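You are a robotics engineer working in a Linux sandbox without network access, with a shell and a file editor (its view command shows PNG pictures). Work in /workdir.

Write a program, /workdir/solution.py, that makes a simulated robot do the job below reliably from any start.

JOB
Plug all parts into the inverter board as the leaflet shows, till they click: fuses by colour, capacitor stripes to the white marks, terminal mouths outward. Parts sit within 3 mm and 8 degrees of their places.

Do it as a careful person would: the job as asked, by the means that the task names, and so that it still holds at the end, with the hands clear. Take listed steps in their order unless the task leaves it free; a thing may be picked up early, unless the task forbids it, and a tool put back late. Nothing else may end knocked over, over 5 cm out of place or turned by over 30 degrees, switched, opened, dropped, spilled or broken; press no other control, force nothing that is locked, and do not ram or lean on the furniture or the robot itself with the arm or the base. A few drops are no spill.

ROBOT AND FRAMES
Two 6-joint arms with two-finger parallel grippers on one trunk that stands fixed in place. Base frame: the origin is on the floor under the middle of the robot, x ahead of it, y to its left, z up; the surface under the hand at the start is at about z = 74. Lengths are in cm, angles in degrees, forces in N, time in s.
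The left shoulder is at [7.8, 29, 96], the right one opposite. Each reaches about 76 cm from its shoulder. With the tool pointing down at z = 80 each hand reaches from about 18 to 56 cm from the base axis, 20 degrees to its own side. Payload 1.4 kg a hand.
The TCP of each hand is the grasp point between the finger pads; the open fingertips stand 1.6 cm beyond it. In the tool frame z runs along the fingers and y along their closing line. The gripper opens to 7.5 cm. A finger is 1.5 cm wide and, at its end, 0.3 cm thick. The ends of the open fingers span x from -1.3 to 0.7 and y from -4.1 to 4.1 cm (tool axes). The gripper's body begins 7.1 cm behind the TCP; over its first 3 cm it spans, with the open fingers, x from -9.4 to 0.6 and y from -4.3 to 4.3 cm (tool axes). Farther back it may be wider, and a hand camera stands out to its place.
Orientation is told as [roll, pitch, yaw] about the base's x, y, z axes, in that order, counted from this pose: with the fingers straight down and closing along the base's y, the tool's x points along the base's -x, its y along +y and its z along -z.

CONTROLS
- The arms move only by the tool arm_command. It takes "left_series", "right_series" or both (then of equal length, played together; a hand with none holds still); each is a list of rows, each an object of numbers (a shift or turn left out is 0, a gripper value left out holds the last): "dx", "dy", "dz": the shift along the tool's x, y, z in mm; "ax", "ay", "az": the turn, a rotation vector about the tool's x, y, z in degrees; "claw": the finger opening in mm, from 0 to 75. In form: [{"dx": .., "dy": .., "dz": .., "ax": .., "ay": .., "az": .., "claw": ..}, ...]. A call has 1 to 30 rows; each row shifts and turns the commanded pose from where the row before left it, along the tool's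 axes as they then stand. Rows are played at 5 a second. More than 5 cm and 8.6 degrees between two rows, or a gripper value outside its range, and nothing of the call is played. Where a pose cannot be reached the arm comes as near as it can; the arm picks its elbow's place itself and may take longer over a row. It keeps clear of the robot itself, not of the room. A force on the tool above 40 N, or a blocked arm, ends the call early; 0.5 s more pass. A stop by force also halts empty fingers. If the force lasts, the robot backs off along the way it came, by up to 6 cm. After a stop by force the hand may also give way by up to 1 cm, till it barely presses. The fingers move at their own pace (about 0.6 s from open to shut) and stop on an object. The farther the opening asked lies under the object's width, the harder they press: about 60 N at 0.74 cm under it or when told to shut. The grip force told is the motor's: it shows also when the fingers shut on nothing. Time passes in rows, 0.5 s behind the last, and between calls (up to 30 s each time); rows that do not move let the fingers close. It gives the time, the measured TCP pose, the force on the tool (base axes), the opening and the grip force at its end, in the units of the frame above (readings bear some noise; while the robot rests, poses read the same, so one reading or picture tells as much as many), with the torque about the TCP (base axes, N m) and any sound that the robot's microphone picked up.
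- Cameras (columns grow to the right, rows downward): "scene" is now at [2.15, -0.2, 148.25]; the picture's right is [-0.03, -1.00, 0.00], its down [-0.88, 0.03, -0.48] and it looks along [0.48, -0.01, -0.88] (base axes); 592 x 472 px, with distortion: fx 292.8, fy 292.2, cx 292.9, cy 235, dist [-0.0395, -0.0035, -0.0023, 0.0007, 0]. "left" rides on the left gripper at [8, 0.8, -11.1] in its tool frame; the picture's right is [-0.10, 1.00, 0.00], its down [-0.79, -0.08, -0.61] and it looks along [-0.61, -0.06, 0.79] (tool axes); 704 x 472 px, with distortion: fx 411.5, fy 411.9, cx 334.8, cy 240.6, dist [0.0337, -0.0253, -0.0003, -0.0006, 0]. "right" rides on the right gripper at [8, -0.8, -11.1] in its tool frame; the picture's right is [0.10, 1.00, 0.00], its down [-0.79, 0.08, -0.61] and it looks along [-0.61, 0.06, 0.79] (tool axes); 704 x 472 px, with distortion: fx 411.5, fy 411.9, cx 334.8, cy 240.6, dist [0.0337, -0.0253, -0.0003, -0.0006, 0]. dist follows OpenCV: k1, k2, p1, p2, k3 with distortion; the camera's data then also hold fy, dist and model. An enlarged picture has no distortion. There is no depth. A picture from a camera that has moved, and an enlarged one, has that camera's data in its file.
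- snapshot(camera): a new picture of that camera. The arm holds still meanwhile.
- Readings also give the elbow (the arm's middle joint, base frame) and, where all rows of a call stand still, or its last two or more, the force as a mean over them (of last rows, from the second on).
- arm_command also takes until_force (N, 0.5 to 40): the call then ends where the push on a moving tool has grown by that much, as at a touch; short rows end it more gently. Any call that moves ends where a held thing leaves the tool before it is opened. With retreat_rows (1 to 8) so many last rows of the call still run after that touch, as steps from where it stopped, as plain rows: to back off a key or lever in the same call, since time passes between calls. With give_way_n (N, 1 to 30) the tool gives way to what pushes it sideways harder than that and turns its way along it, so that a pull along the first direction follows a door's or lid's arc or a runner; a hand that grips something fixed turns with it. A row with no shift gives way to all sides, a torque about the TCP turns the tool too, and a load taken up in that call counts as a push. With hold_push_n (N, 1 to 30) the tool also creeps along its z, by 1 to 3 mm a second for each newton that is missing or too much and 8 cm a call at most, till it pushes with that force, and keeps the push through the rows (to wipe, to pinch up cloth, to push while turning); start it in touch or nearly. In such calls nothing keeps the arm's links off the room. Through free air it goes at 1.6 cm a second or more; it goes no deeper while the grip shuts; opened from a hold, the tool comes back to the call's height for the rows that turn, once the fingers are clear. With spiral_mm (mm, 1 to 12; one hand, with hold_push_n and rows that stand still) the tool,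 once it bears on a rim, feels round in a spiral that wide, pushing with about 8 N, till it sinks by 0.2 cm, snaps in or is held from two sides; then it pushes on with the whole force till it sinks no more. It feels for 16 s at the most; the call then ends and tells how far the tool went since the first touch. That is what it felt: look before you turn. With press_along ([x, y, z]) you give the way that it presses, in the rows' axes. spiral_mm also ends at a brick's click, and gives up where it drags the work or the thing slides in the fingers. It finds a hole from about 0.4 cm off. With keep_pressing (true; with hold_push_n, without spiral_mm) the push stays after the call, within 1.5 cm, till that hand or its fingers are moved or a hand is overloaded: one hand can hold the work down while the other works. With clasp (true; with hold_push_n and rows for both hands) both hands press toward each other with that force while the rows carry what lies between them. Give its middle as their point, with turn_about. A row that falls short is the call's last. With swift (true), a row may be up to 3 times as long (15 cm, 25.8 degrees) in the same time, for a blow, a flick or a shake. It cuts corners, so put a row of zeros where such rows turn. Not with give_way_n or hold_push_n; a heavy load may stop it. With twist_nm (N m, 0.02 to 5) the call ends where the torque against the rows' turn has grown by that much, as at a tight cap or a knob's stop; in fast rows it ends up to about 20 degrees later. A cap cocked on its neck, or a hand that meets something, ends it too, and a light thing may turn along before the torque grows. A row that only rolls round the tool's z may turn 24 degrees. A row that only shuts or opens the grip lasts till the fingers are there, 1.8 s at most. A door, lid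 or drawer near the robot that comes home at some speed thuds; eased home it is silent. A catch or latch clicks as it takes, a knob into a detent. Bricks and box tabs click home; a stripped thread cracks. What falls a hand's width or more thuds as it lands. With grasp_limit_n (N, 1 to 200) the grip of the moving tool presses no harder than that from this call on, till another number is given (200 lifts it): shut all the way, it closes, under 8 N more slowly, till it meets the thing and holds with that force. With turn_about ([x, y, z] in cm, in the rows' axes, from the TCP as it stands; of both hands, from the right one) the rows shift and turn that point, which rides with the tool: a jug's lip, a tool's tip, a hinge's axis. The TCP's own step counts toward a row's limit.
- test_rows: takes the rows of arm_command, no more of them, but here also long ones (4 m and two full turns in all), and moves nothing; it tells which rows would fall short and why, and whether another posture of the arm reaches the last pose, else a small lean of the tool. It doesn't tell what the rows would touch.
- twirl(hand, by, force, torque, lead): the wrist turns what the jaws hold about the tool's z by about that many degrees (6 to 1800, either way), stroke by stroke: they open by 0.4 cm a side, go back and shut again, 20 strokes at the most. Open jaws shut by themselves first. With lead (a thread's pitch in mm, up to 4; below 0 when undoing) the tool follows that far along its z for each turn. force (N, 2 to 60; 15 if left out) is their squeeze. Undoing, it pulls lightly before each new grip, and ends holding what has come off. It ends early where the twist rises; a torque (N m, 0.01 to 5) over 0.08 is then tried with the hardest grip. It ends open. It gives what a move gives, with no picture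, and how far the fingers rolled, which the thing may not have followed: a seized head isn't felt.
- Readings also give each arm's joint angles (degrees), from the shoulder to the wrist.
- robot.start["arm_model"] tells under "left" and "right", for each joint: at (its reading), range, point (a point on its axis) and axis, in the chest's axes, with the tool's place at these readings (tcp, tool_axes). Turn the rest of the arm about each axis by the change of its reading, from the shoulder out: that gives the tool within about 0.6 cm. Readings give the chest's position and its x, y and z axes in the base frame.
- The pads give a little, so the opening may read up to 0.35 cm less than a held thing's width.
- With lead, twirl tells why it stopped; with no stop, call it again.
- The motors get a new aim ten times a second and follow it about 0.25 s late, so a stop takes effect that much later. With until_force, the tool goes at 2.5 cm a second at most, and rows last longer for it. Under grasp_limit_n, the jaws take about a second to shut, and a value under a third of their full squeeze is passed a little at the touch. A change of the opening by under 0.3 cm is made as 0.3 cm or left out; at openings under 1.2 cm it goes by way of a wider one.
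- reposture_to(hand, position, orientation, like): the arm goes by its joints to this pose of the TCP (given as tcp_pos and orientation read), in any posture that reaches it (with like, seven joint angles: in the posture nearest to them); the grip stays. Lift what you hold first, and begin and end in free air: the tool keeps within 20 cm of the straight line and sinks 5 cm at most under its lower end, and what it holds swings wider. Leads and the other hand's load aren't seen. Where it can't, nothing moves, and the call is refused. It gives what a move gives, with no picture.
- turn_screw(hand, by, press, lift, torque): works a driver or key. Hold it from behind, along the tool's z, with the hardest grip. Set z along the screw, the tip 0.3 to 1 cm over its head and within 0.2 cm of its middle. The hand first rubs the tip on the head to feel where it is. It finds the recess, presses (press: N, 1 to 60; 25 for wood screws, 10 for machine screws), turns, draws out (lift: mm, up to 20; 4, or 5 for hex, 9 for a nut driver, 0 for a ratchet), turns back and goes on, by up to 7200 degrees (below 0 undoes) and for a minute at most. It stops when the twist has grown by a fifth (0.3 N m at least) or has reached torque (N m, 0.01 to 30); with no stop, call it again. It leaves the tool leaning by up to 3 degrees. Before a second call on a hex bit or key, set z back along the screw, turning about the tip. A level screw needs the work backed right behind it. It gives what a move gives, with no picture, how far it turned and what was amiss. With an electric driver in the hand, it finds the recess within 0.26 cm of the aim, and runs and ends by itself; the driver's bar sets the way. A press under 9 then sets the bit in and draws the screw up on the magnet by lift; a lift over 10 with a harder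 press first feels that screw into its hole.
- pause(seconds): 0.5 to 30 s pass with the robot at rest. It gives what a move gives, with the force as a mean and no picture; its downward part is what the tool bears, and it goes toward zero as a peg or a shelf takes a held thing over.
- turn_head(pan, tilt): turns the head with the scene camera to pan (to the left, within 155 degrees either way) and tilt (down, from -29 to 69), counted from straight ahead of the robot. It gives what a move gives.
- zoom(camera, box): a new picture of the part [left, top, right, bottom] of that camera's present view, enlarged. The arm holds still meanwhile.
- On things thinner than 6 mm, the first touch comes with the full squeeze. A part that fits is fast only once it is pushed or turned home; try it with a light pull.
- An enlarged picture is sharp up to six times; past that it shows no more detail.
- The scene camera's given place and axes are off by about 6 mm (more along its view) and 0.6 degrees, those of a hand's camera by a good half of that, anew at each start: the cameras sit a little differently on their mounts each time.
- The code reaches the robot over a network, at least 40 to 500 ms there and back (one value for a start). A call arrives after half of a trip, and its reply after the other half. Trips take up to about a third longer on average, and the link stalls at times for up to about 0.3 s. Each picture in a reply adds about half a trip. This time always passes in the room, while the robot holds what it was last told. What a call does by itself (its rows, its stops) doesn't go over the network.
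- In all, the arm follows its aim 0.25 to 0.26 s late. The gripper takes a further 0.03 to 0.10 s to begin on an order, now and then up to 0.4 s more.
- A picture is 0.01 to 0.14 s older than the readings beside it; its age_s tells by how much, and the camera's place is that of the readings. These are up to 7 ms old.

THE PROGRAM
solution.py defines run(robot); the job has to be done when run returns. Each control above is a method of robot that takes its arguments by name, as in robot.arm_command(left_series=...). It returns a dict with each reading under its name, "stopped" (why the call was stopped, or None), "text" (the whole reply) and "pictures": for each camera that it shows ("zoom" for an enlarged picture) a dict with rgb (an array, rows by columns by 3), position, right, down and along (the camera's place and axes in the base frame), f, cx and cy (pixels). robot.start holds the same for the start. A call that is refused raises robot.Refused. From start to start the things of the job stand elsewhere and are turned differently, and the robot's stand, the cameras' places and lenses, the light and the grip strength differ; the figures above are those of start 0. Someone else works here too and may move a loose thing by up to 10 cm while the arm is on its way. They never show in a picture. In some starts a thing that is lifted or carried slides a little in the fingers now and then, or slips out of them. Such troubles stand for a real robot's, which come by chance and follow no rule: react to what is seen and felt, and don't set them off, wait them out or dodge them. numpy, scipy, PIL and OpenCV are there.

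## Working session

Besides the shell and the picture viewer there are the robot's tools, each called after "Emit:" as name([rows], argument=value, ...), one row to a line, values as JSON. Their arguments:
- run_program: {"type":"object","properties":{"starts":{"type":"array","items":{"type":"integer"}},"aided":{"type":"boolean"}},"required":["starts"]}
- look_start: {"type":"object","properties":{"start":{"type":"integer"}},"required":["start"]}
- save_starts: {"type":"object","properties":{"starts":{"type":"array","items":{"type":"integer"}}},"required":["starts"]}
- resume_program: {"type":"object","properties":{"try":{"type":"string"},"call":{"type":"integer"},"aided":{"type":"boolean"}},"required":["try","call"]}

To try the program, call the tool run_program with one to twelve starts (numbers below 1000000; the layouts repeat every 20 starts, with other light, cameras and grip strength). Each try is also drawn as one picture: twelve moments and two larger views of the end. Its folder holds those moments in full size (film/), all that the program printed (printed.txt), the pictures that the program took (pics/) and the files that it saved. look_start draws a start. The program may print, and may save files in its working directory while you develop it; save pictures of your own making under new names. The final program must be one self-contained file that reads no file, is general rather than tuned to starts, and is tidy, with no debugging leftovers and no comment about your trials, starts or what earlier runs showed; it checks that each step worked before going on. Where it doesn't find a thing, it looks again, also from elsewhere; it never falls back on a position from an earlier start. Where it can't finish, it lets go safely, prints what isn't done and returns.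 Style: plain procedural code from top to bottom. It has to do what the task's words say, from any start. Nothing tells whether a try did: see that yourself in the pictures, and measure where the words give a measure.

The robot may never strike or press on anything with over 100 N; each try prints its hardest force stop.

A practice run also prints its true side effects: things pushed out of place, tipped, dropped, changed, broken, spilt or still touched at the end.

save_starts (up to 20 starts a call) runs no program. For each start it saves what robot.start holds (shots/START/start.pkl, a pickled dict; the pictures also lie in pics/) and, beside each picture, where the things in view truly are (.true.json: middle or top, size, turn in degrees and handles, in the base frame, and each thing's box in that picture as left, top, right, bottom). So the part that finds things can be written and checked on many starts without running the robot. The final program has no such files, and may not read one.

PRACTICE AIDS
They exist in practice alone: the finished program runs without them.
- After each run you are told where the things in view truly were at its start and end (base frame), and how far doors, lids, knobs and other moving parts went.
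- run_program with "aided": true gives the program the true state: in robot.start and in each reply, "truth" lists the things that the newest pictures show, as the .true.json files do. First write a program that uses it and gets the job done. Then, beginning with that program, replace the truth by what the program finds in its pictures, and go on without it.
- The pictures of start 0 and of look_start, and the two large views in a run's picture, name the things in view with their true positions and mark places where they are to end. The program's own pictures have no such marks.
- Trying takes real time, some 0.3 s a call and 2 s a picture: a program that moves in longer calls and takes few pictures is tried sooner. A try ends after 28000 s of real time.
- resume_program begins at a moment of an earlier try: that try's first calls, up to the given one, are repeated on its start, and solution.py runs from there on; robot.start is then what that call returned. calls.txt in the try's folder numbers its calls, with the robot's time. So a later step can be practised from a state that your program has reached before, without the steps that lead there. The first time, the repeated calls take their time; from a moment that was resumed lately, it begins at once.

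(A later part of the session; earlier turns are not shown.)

View /workdir/tmp/sc4.png

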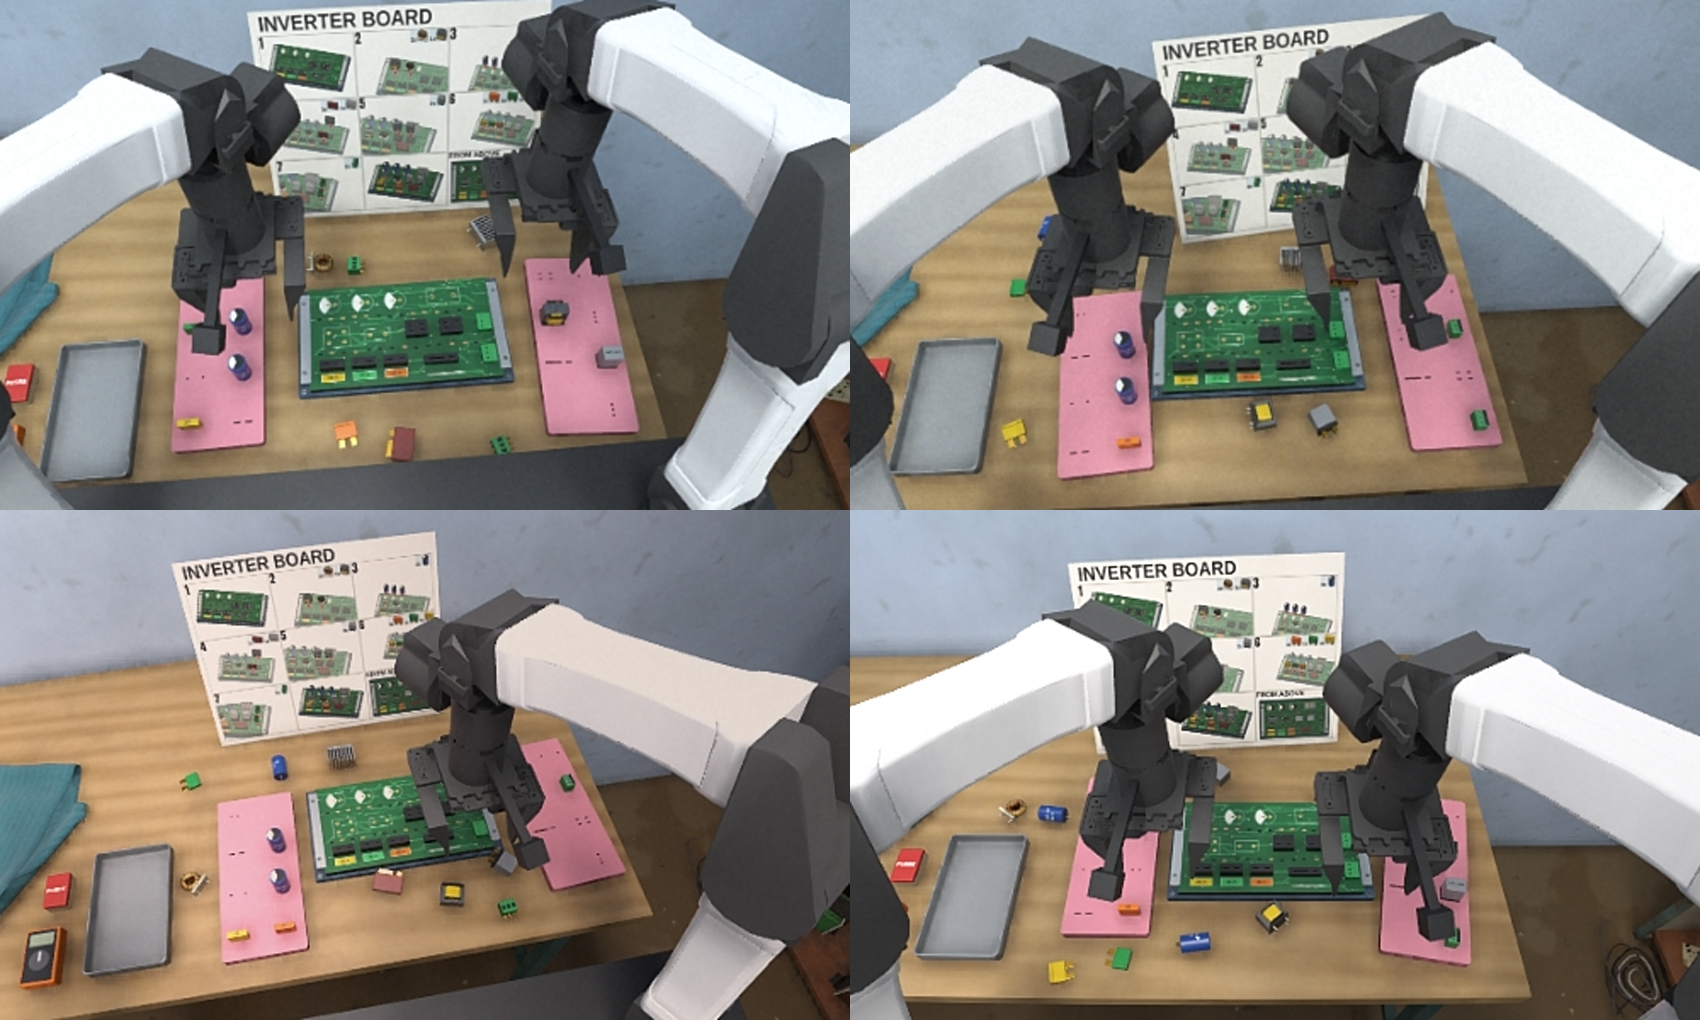

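View /workdir/tmp/sc8.png

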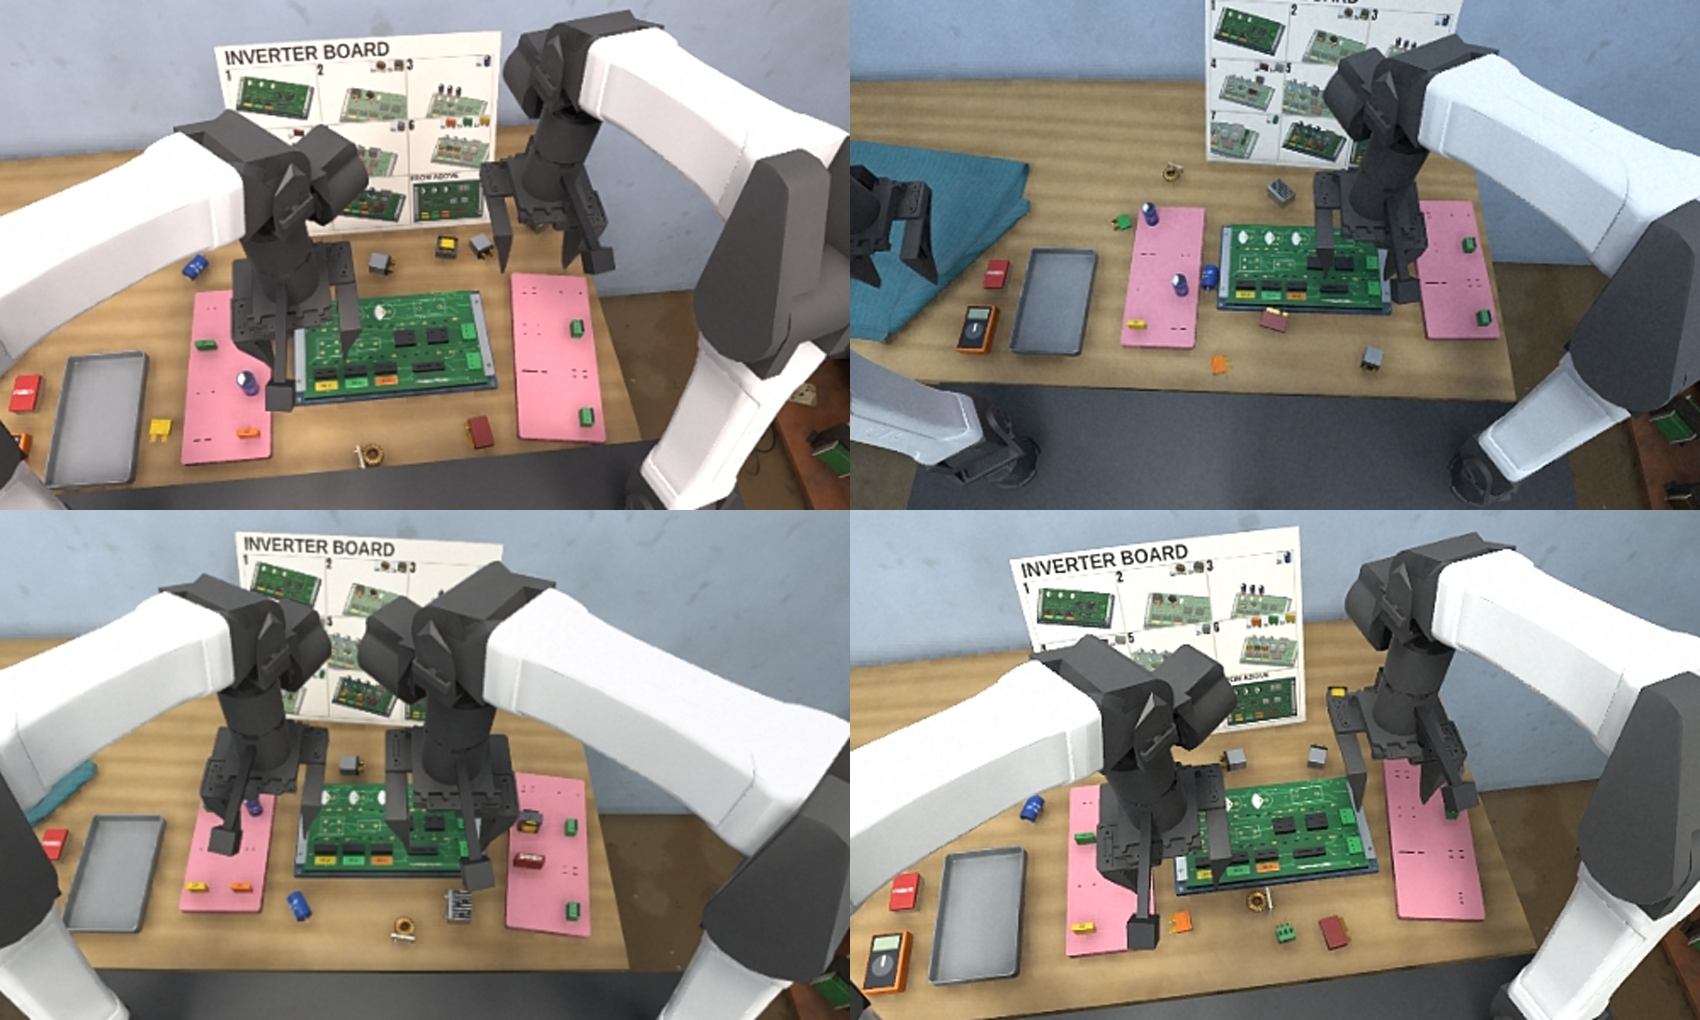

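View /workdir/tmp/sc12.png

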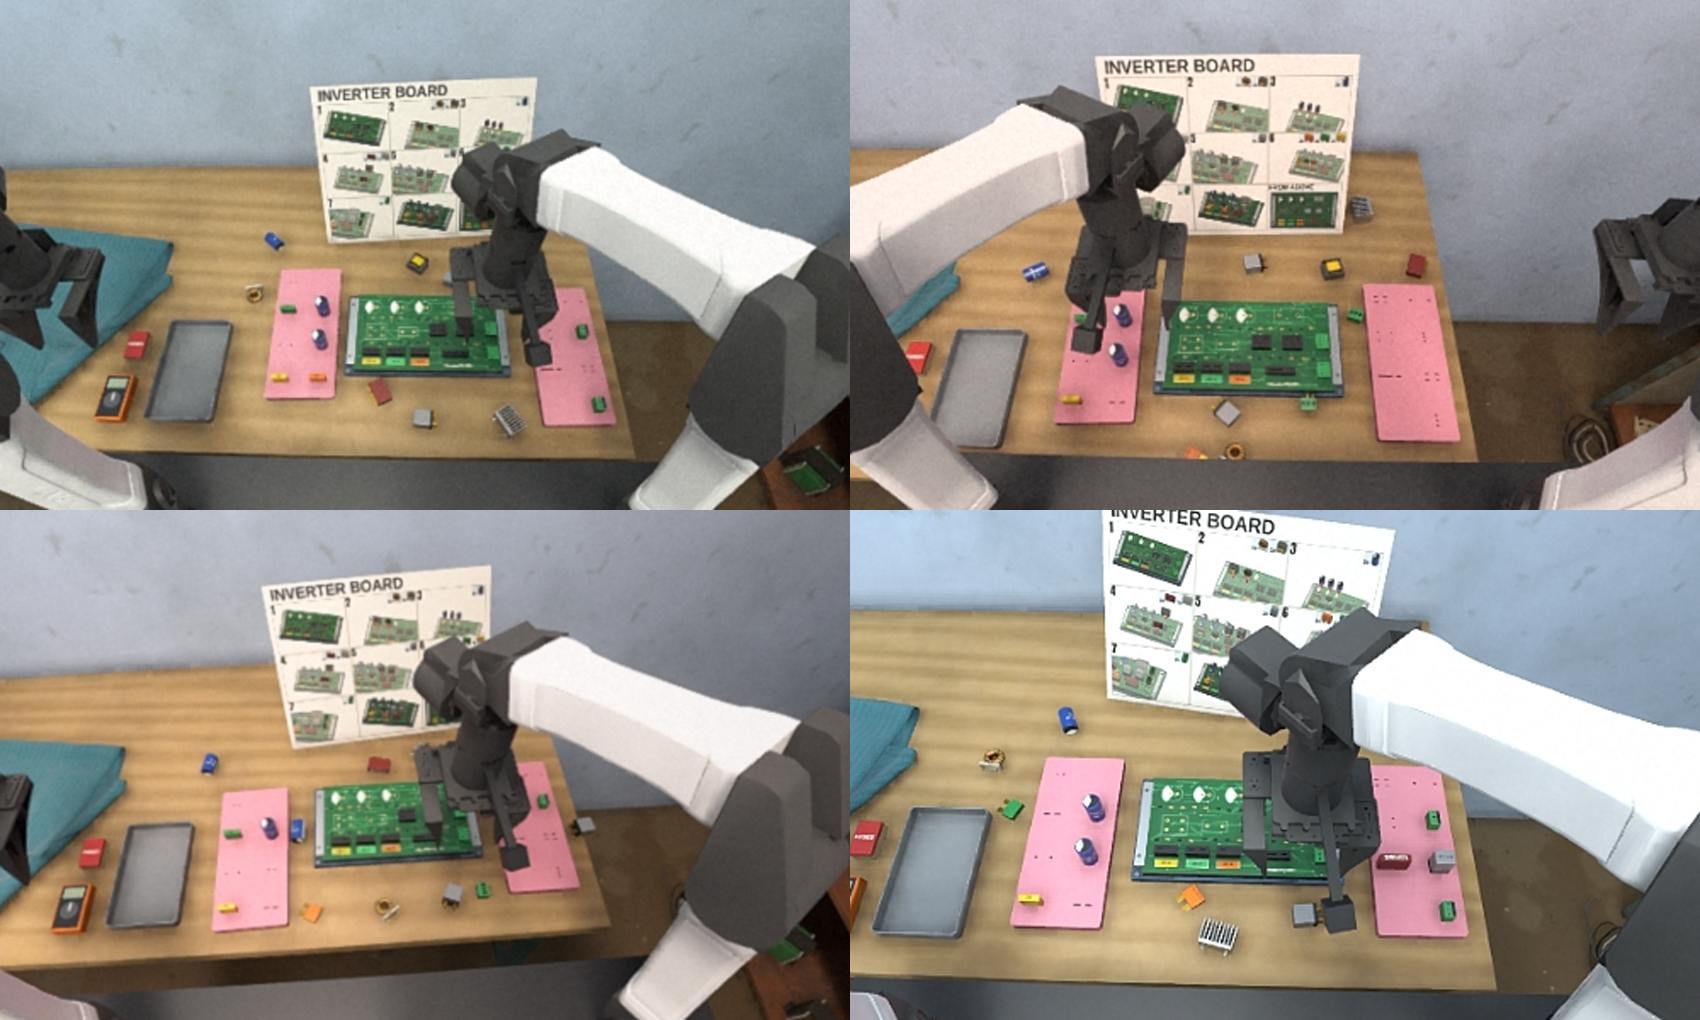

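View /workdir/tmp/sc16.png

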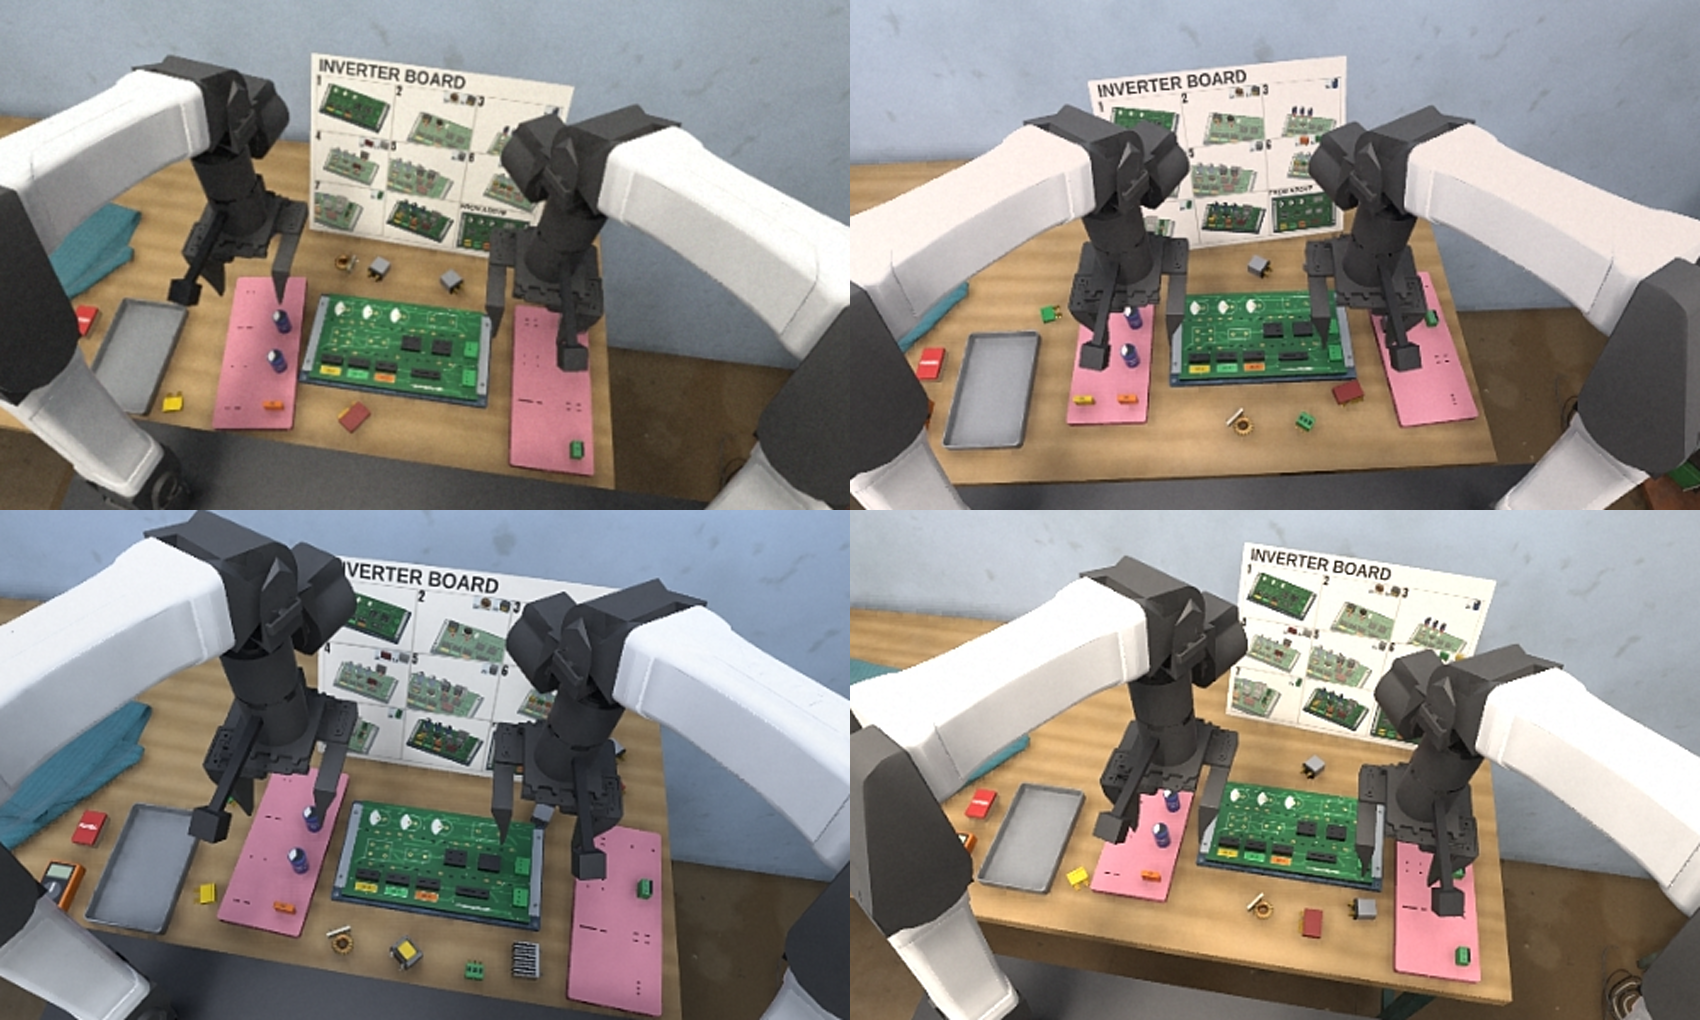

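```bash
cd /workdir; cat > solution.py <<'EOF'
import numpy as np, pickle, time, cv2, os, sys
from scipy.spatial.transform import Rotation as Rot
R0=np.diag([-1.,1,-1])
def ori(o): return Rot.from_euler('xyz',o,degrees=True).as_matrix()@R0
def run(robot):
    print([m for m in dir(robot) if not m.startswith('_')], os.getcwd(), sys.version)
    s=robot.start
    print(s.keys())
    if 'truth' in s: print(s['truth'])
    t=time.time()
    r=robot.reposture_to(hand='left',position=[25,45,100],orientation=[0,0,0]); print(r['text'],time.time()-t)
    r=robot.reposture_to(hand='right',position=[25,-45,100],orientation=[0,0,0]); print(r['text'],time.time()-t)
    r=robot.turn_head(pan=0,tilt=55); print(r['text'],r['pictures'].keys(),time.time()-t)
    r=robot.snapshot(camera='scene'); print(r['text'],time.time()-t)
    for box in ([205,90,365,220],[205,100,285,165],[285,100,365,165],[205,150,285,215],[285,150,365,215],[240,230,360,310]):
        r=robot.zoom(camera='scene',box=box); print(r['text'],time.time()-t)
        print({a:(b if a!='rgb' else b.shape) for a,b in r['pictures']['zoom'].items()})
    r=robot.arm_command(left_series=[{'dz':10}]); print(r['text'],r['pictures'].keys(),time.time()-t)
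    print(r.keys())
    r=robot.test_rows(left_series=[{'dz':100},{'dx':-700}]); print(r,time.time()-t)
EOF
```

```text
(no output)
```

Emit:
run_program(starts=[0], aided=true)

```text
start 0: the program ran to its end; ended at 8 s after 12 calls; force stops 0; side effects: none; picture: runs/003_start0/film.png
truly, at the start (base frame, cm): smoothing capacitor middle [55.0, 34.1, 75.2], turned -141.0 degrees; smoothing capacitor middle [33.4, 14.5, 77.0], turned -91.0 degrees; smoothing capacitor middle [40.6, 14.3, 77.0], turned -91.0 degrees; heat sink middle [60.8, -27.9, 75.2], turned 28.0 degrees; drive transformer middle [71.3, -32.7, 75.5], turned -133.0 degrees; ring choke middle [56.0, 12.3, 74.8], turned -39.0 degrees; changeover relay middle [58.8, -15.0, 75.0], turned -89.0 degrees; changeover relay middle [34.6, -32.2, 76.6], turned -94.0 degrees; blade fuse middle [26.3, 27.7, 74.4], turned 128.0 degrees; blade fuse middle [49.1, 32.9, 74.4], turned -65.0 degrees; blade fuse middle [26.2, 14.6, 75.9], turned -91.0 degrees; driver module middle [54.3, -7.4, 74.6], turned -89.0 degrees; terminal plug middle [41.8, -32.6, 75.9], turned -94.0 degrees; terminal plug middle [24.6, -10.0, 74.8], turned -144.0 degrees; parts holder middle [37.1, 17.8, 74.7], turned -91.0 degrees; parts holder middle [38.4, -29.0, 74.7], turned -94.0 degrees
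truly, at the end (base frame, cm): smoothing capacitor middle [55.0, 34.1, 75.2], turned -141.0 degrees; smoothing capacitor middle [33.4, 14.5, 77.0], turned -91.0 degrees; smoothing capacitor middle [40.6, 14.3, 77.0], turned -91.0 degrees; heat sink middle [60.8, -27.9, 75.2], turned 28.0 degrees; drive transformer middle [71.3, -32.7, 75.5], turned -133.0 degrees; ring choke middle [56.0, 12.3, 74.8], turned -39.0 degrees; changeover relay middle [58.8, -15.0, 75.0], turned -89.0 degrees; changeover relay middle [34.6, -32.2, 76.6], turned -94.0 degrees; blade fuse middle [26.3, 27.7, 74.4], turned 128.0 degrees; blade fuse middle [49.1, 32.9, 74.4], turned -65.0 degrees; blade fuse middle [26.2, 14.6, 75.9], turned -91.0 degrees; driver module middle [54.3, -7.4, 74.6], turned -89.0 degrees; terminal plug middle [41.8, -32.6, 75.9], turned -94.0 degrees; terminal plug middle [24.6, -10.0, 74.8], turned -144.0 degrees; multimeter middle [28.5, 51.5, 75.1], turned -90.0 degrees; tray middle [34.5, 39.0, 75.1], turned -90.0 degrees
the shoulder); short by 45.0 cm and 0.0 degrees; no clear posture reaches the last pose from here)', 'left hand would fall short': 'row 2 (row 2: joint 4 at its end (1 is at the shoulder); short by 45.0 cm and 0.0 degrees; no clear posture reaches the last pose from here)', 'truth': [{'name': 'smoothing capacitor', 'centre': [55.0, 34.1, 75.2], 'size': [2.5, 2.5, 4.7], 'yaw': -141.0, 'tilt': 90, 'foot_top_z': [74.0, 76.5]}, {'name': 'smoothing capacitor', 'centre': [33.4, 14.5, 77.0], 'size': [2.5, 2.5, 4.7], 'yaw': -91.0, 'tilt': 0, 'foot_top_z': [74.7, 79.4]}, {'name': 'smoothing capacitor', 'centre': [40.6, 14.3, 77.0], 'size': [2.5, 2.5, 4.7], 'yaw': -91.0, 'tilt': 0, 'foot_top_z': [74.7, 79.4]}, {'name': 'heat sink', 'centre': [60.8, -27.9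, 75.2], 'size': [4.6, 2.4, 4.2], 'yaw': 28.0, 'tilt': 90, 'foot_top_z': [74.0, 76.4]}, {'name': 'drive transformer', 'centre': [71.3, -32.7, 75.5], 'size': [3.6, 3.0, 3.7], 'yaw': -133.0, 'tilt': 90, 'foot_top_z': [74.0, 77.0]}, {'name': 'ring choke', 'centre': [56.0, 12.3, 74.8], 'size': [3.4, 1.6, 4.2], 'yaw': -39.0, 'tilt': 91, 'foot_top_z': [73.9, 75.6]}, {'name': 'changeover relay', 'centre': [58.8, -15.0, 75.0], 'size': [2.8, 2.1, 4.1], 'yaw': -89.0, 'tilt': 90, 'foot_top_z': [74.0, 76.1]}, {'name': 'changeover relay', 'centre': [34.6, -32.2, 76.6], 'size': [2.8, 2.1, 4.1], 'yaw': -94.0, 'tilt': 0, 'foot_top_z': [74.6, 78.7]}, {'name': 'blade fuse', 'centre': [26.3, 27.7, 74.4], 'size': [2.9, 0.9, 3.3], 'yaw': 128.0, 'tilt': 87, 'foot_top_z': [73.8, 74.9]}, {'name': 'blade fuse', 'centre': [49.1, 32.9, 74.4], 'size': [2.9, 0.9, 3.3], 'yaw': -65.0, 'tilt': 87, 'foot_top_z': [73.8, 74.9]}, {'name': 'blade fuse', 'centre': [26.2, 14.6, 75.9], 'size': [2.9, 0.9, 3.3], 'yaw': -91.0, 'tilt': 0, 'foot_top_z': [74.3, 77.6]}, {'name': 'driver module', 'centre': [54.3, -7.4, 74.6], 'size': [4.4, 1.2, 3.5], 'yaw': -89.0, 'tilt': 90, 'foot_top_z': [74.0, 75.2]}, {'name': 'terminal plug', 'centre': [41.8, -32.6, 75.9], 'size': [1.6, 2.4, 2.7], 'yaw': -94.0, 'tilt': 0, 'foot_top_z': [74.6, 77.3]}, {'name': 'terminal plug', 'centre': [24.6, -10.0, 74.8], 'size': [1.6, 2.4, 2.7], 'yaw': -144.0, 'tilt': 90, 'foot_top_z': [74.0, 75.6]}, {'name': 'multimeter', 'centre': [28.5, 51.5, 75.1], 'size': [5.2, 8.6, 2.2], 'yaw': -90.0, 'tilt': 0, 'foot_top_z': [74.0, 76.2]}, {'name': 'tray', 'centre': [34.5, 39.0, 75.1], 'size': [12.0, 20.0, 2.2], 'yaw': -90.0, 'tilt': 0, 'foot_top_z': [74.0, 76.2]}], 'pictures': {}} 15.873034715652466
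```

```bash
cd /workdir; ls -R runs/003_start0; cut -c1-600 runs/003_start0/printed.txt | grep -v -E "^(chest|head|right_|left_(el|wr|fi|gr))"; cat runs/003_start0/calls.txt
```

```text
runs/003_start0:
calls.txt
film
film.png
pics
printed.txt
solution.py

runs/003_start0/film:
00_0s.png
01_0s.png
02_0s.png
03_5s.png
04_5s.png
05_5s.png
06_5s.png
07_5s.png
08_5s.png
09_8s.png
10_8s.png
11_8s.png

runs/003_start0/pics:
000_left.json
000_left.png
000_right.json
000_right.png
000_scene.json
000_scene.png
004_scene.json
004_scene.png
005_zoom.json
005_zoom.png
006_zoom.json
006_zoom.png
007_zoom.json
007_zoom.png
008_zoom.json
008_zoom.png
009_zoom.json
009_zoom.png
010_zoom.json
010_zoom.png
['Refused', 'start'] /workdir/runs/003_start0 3.13.15 (main, Aug  5 2026, 12:25:43) [GCC 15.3.0]
dict_keys(['stopped', 'text', 'clock', 'left_tcp_pos', 'left_orientation', 'left_ft_force', 'left_wrist_torque', 'left_finger_gap', 'left_grasp_force', 'left_joint angles', 'left_elbow', 'right_tcp_pos', 'right_orientation', 'right_ft_force', 'right_wrist_torque', 'right_finger_gap', 'right_grasp_force', 'right_joint angles', 'right_elbow', 'chest position', 'chest axes', 'head pan, tilt', 'truth', 'pictures', 'arm_model'])
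[{'name': 'smoothing capacitor', 'centre': [55.0, 34.1, 75.2], 'size': [2.5, 2.5, 4.7], 'yaw': -141.0, 'tilt': 90, 'foot_top_z': [74.0, 76.5]}, {'name': 'smoothing capacitor', 'centre': [33.4, 14.5, 77.0], 'size': [2.5, 2.5, 4.7], 'yaw': -91.0, 'tilt': 0, 'foot_top_z': [74.7, 79.4]}, {'name': 'smoothing capacitor', 'centre': [40.6, 14.3, 77.0], 'size': [2.5, 2.5, 4.7], 'yaw': -91.0, 'tilt': 0, 'foot_top_z': [74.7, 79.4]}, {'name': 'heat sink', 'centre': [60.8, -27.9, 75.2], 'size': [4.6, 2.4, 4.2], 'yaw': 28.0, 'tilt': 90, 'foot_top_z': [74.0, 76.4]}, {'name': 'drive transformer', 'centre': [7
clock: 1.6
left_tcp_pos: [25.58, 45.3, 99.94]
left_orientation: [1.1, -0.2, 3.0]
left_ft_force: [3.9, 1.3, 1.4]
left_joint angles: [-32.4, 2.3, 0.0, 97.9, 79.1, 90.9, -29.5]
clock: 3.2
left_tcp_pos: [25.35, 45.39, 99.89]
left_orientation: [0.5, 0.0, 0.5]
left_ft_force: [4.3, 2.1, 1.8]
left_joint angles: [-32.7, 2.3, 0.0, 98.0, 79.5, 90.5, -32.2]
clock: 4.5
left_tcp_pos: [25.33, 45.4, 99.89]
left_orientation: [0.5, 0.0, 0.5]
left_ft_force: [4.1, 2.1, 1.8]
left_joint angles: [-32.7, 2.2, 0.0, 98.0, 79.5, 90.5, -32.2]
taken 6.697307825088501
3.61 times; it has an f, cx and cy of its own 8.016669511795044
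{'position': array([ 2.9400e+00, -1.0000e-02,  1.4907e+02]), 'right': array([-4.e-04, -1.e+00,  0.e+00]), 'down': array([-8.198e-01,  4.000e-04, -5.726e-01]), 'along': array([ 5.726e-01, -3.000e-04, -8.198e-01]), 'f': 1057.3, 'cx': 325.3, 'cy': 530.1, 'age_s': 0.029, 'rgb': (476, 592, 3)}
7.18 times; it has an f, cx and cy of its own 9.351485013961792
{'position': array([ 2.9400e+00, -1.0000e-02,  1.4907e+02]), 'right': array([-4.e-04, -1.e+00,  0.e+00]), 'down': array([-8.198e-01,  4.000e-04, -5.726e-01]), 'along': array([ 5.726e-01, -3.000e-04, -8.198e-01]), 'f': 2101.6, 'cx': 643.5, 'cy': 979.6, 'age_s': 0.035, 'rgb': (476, 592, 3)}
7.20 times; it has an f, cx and cy of its own 10.54416012763977
{'position': array([ 2.9400e+00, -1.0000e-02,  1.4907e+02]), 'right': array([-4.e-04, -1.e+00,  0.e+00]), 'down': array([-8.198e-01,  4.000e-04, -5.726e-01]), 'along': array([ 5.726e-01, -2.000e-04, -8.198e-01]), 'f': 2107.4, 'cx': 63.0, 'cy': 981.0, 'age_s': 0.02, 'rgb': (476, 592, 3)}
7.27 times; it has an f, cx and cy of its own 11.774989604949951
{'position': array([ 2.9400e+00, -1.0000e-02,  1.4907e+02]), 'right': array([-4.e-04, -1.e+00,  0.e+00]), 'down': array([-8.198e-01,  4.000e-04, -5.726e-01]), 'along': array([ 5.726e-01, -3.000e-04, -8.198e-01]), 'f': 2127.8, 'cx': 646.1, 'cy': 621.8, 'age_s': 0.032, 'rgb': (476, 592, 3)}
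7.29 times; it has an f, cx and cy of its own 12.969728946685791
{'position': array([ 2.9400e+00, -1.0000e-02,  1.4907e+02]), 'right': array([-4.e-04, -1.e+00,  0.e+00]), 'down': array([-8.198e-01,  4.000e-04, -5.726e-01]), 'along': array([ 5.726e-01, -3.000e-04, -8.198e-01]), 'f': 2133.7, 'cx': 61.1, 'cy': 622.2, 'age_s': 0.038, 'rgb': (476, 592, 3)}
4.91 times; it has an f, cx and cy of its own 14.311201810836792
{'position': array([ 2.9400e+00, -1.0000e-02,  1.4907e+02]), 'right': array([-4.e-04, -1.e+00,  0.e+00]), 'down': array([-8.198e-01,  4.000e-04, -5.726e-01]), 'along': array([ 5.726e-01, -3.000e-04, -8.198e-01]), 'f': 1437.1, 'cx': 260.9, 'cy': 64.5, 'age_s': 0.03, 'rgb': (476, 592, 3)}
clock: 8.0
left_tcp_pos: [24.82, 45.03, 98.96]
left_orientation: [-0.3, 1.3, 0.4]
left_ft_force: [3.4, 3.0, 2.0]
left_joint angles: [-32.7, 2.2, 0.0, 100.5, 78.6, 90.5, -32.2]
left joints allow a turn about the tool's z of: [80.0, -160.0]
dict_keys(['stopped', 'text', 'clock', 'left_tcp_pos', 'left_orientation', 'left_ft_force', 'left_wrist_torque', 'left_finger_gap', 'left_grasp_force', 'left_joint angles', 'left_elbow', 'right_tcp_pos', 'right_orientation', 'right_ft_force', 'right_wrist_torque', 'right_finger_gap', 'right_grasp_force', 'right_joint angles', 'right_elbow', "left joints allow a turn about the tool's z of", 'chest position', 'chest axes', 'head pan, tilt', 'truth', 'pictures'])
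{'stopped': None, 'text': 'left hand would fall short: row 2 (row 2: joint 4 at its end (1 is at the shoulder); short by 45.0 cm and 0.0 degrees; no clear posture reaches the last pose from here)', 'left hand would fall short': 'row 2 (row 2: joint 4 at its end (1 is at the shoulder); short by 45.0 cm and 0.0 degrees; no clear posture reaches the last pose from here)', 'truth': [{'name': 'smoothing capacitor', 'centre': [55.0, 34.1, 75.2], 'size': [2.5, 2.5, 4.7], 'yaw': -141.0, 'tilt': 90, 'foot_top_z': [74.0, 76.5]}, {'name': 'smoothing capacitor', 'centre': [33.4, 14.5, 77.0], 'size': [2.5,
1 1.6 s reposture_to
2 3.2 s reposture_to
3 4.5 s turn_head
4 4.7 s snapshot
5 5.1 s zoom
6 5.5 s zoom
7 5.8 s zoom
8 6.2 s zoom
9 6.6 s zoom
10 6.9 s zoom
11 8.0 s arm_command
12 8.2 s test_rows
```

View /workdir/runs/003_start0/film.png

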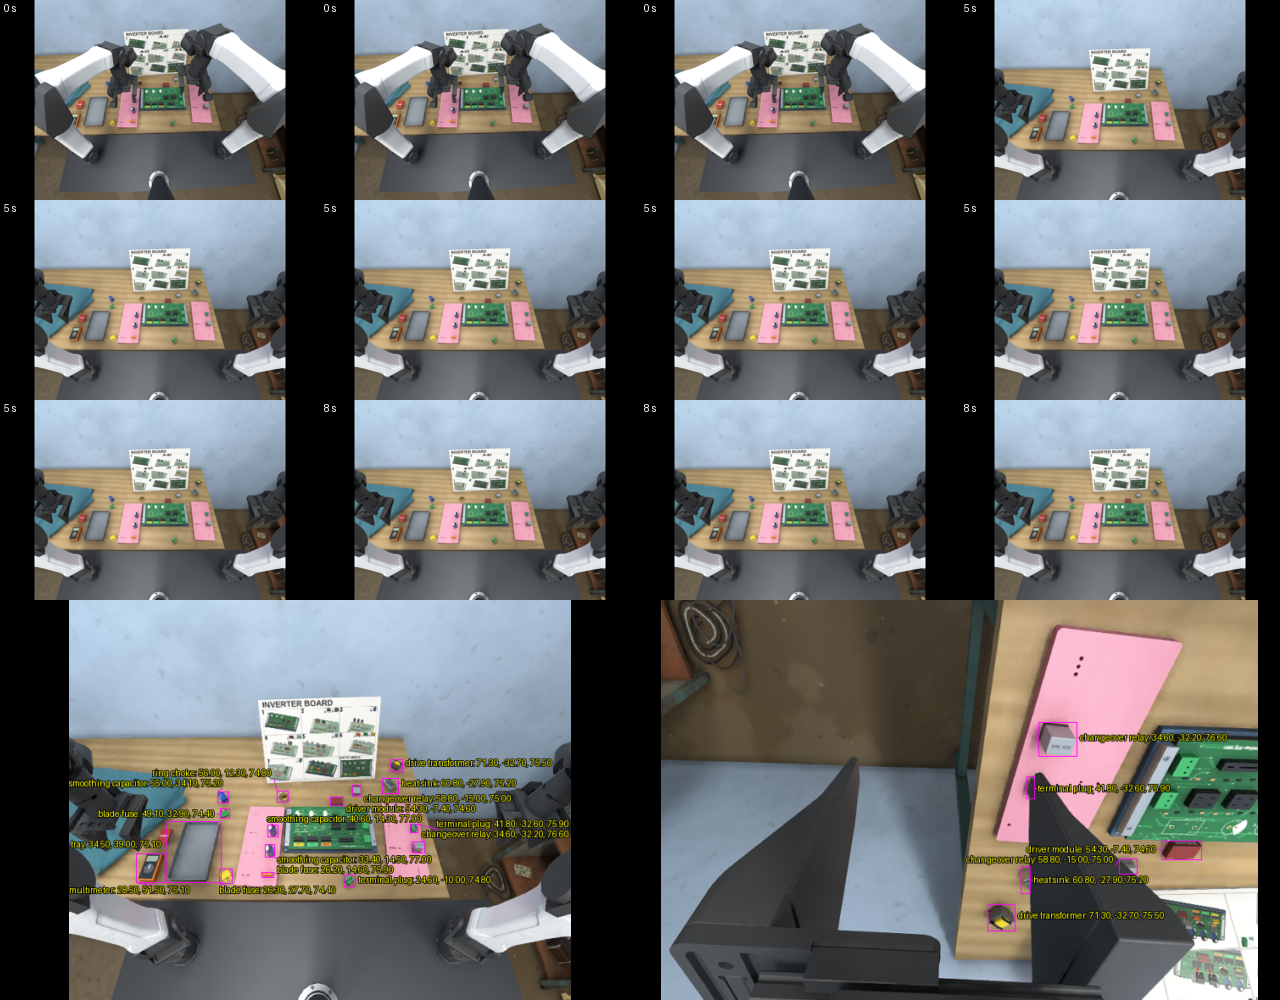

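```bash
cd /workdir; cat > mont.py <<'EOF'
import sys, cv2, numpy as np
def mont(files,out,cols=2,scale=1.0,label=True):
    ims=[]
    for f in files:
        im=cv2.imread(f) if isinstance(f,str) else f
        if scale!=1: im=cv2.resize(im,None,fx=scale,fy=scale,interpolation=cv2.INTER_AREA if scale<1 else cv2.INTER_CUBIC)
        if label and isinstance(f,str):
            cv2.putText(im,f.split('/')[-1][:-4],(3,14),0,0.45,(0,0,0),3); cv2.putText(im,f.split('/')[-1][:-4],(3,14),0,0.45,(0,255,255),1)
        ims.append(im)
    h=max(i.shape[0] for i in ims); w=max(i.shape[1] for i in ims)
    rows=(len(ims)+cols-1)//cols
    M=np.zeros((rows*h,cols*w,3),np.uint8)
    for k,i in enumerate(ims): M[k//cols*h:k//cols*h+i.shape[0],k%cols*w:k%cols*w+i.shape[1]]=i
    cv2.imwrite(out,M)
if __name__=='__main__':
    mont(sys.argv[4:],sys.argv[1],int(sys.argv[2]),float(sys.argv[3]))
EOF
python3 mont.py tmp/m.png 3 1.0 runs/003_start0/pics/00[5-9]_zoom.png runs/003_start0/pics/010_zoom.png
```

```text
(no output)
```

View /workdir/tmp/m.png

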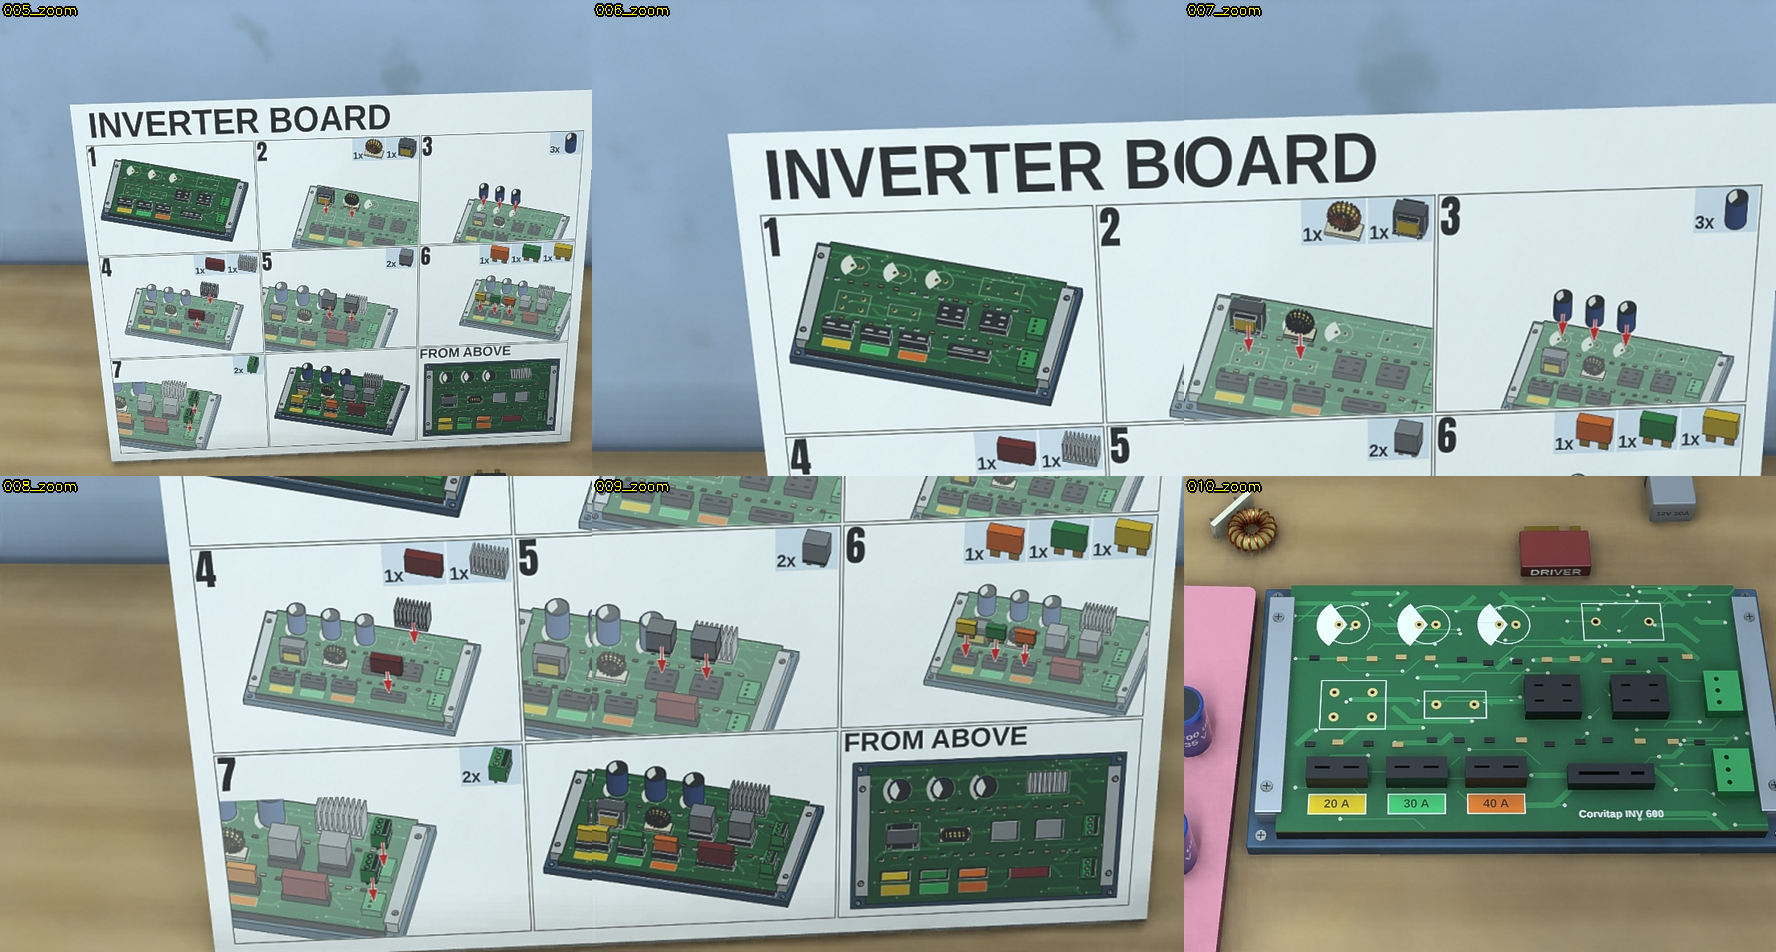

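```bash
cd /workdir; cat > tmp/k0.py <<'EOF'
import pickle, numpy as np
from scipy.spatial.transform import Rotation as Rot
np.set_printoptions(precision=3,suppress=True,linewidth=160)
for h in ['left','right']:
  out=[]
  for i in range(20):
    d=pickle.load(open(f'shots/{i}/start.pkl','rb'))
    m=d['arm_model'][h]
    P=np.array(m['point']);A=np.array(m['axis']);at=np.array(m['at'])
    tgt=np.array([0,0,0,90,90,90,0.])
    T=np.eye(4); ps=[];As=[]
    for j in range(7):
        ps.append(T[:3,:3]@P[j]+T[:3,3]); As.append(T[:3,:3]@A[j])
        if j==2: continue
        R=Rot.from_rotvec(A[j]/np.linalg.norm(A[j])*np.radians(tgt[j]-at[j])).as_matrix()
        M=np.eye(4);M[:3,:3]=R;M[:3,3]=P[j]-R@P[j]
        T=T@M
    out.append(np.vstack([ps,As,T[:3,:3]@m['tcp']+T[:3,3],(T[:3,:3]@np.array(m['tool_axes']).T).T]))
    if i<3: print(h,np.array(m['tcp'])+d['chest position']-np.array(d[h+'_tcp_pos']))
  out=np.array(out)
  print(np.hstack([out.mean(0),out.std(0)]))
EOF
python3 tmp/k0.py
```

```text
left [-0.02  0.01  0.01]
left [-0.03  0.02 -0.02]
left [0.   0.02 0.  ]
[[ 6.    30.    -4.09   0.     0.     0.   ]
 [ 7.999 29.998 -0.     0.003  0.002  0.   ]
 [ 7.999 29.998 -0.     0.003  0.002  0.   ]
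 [ 8.001 29.997 26.401  0.003  0.003  0.003]
 [32.499 29.998 32.401  0.003  0.003  0.003]
 [36.45  30.001 25.     0.003  0.003  0.003]
 [32.5   30.    21.47   0.003  0.003  0.002]
 [ 0.     0.    -1.     0.     0.     0.   ]
 [-0.     1.     0.     0.     0.     0.   ]
 [ 0.     0.     0.     0.     0.     0.   ]
 [-0.     1.    -0.     0.     0.     0.   ]
 [-0.     1.    -0.     0.     0.     0.   ]
 [ 1.     0.     0.     0.     0.     0.   ]
 [-0.    -0.     1.     0.     0.     0.   ]
 [28.1   30.     8.37   0.004  0.003  0.003]
 [-1.    -0.    -0.     0.     0.     0.   ]
 [-0.     1.     0.     0.     0.     0.   ]
 [ 0.     0.    -1.     0.     0.     0.   ]]
right [-0.    0.03 -0.01]
right [-0.01  0.02  0.  ]
right [ 0.01  0.01 -0.01]
[[  6.    -30.     -4.09    0.      0.      0.   ]
 [  8.    -29.997  -0.      0.003   0.002   0.   ]
 [  8.    -29.997  -0.      0.003   0.002   0.   ]
 [  7.999 -29.997  26.4     0.004   0.002   0.003]
 [ 32.5   -29.997  32.4     0.004   0.003   0.003]
 [ 36.45  -30.001  25.      0.002   0.003   0.004]
 [ 32.499 -29.999  21.47    0.003   0.003   0.003]
 [  0.      0.      1.      0.      0.      0.   ]
 [ -0.      1.      0.      0.      0.      0.   ]
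 [  0.      0.      0.      0.      0.      0.   ]
 [ -0.      1.      0.      0.      0.      0.   ]
 [ -0.      1.     -0.      0.      0.      0.   ]
 [ -1.     -0.      0.      0.      0.      0.   ]
 [ -0.      0.     -1.      0.      0.      0.   ]
 [ 28.099 -30.      8.369   0.004   0.004   0.004]
 [ -1.     -0.      0.      0.      0.      0.   ]
 [ -0.      1.     -0.      0.      0.      0.   ]
 [ -0.      0.     -1.      0.      0.      0.   ]]
```

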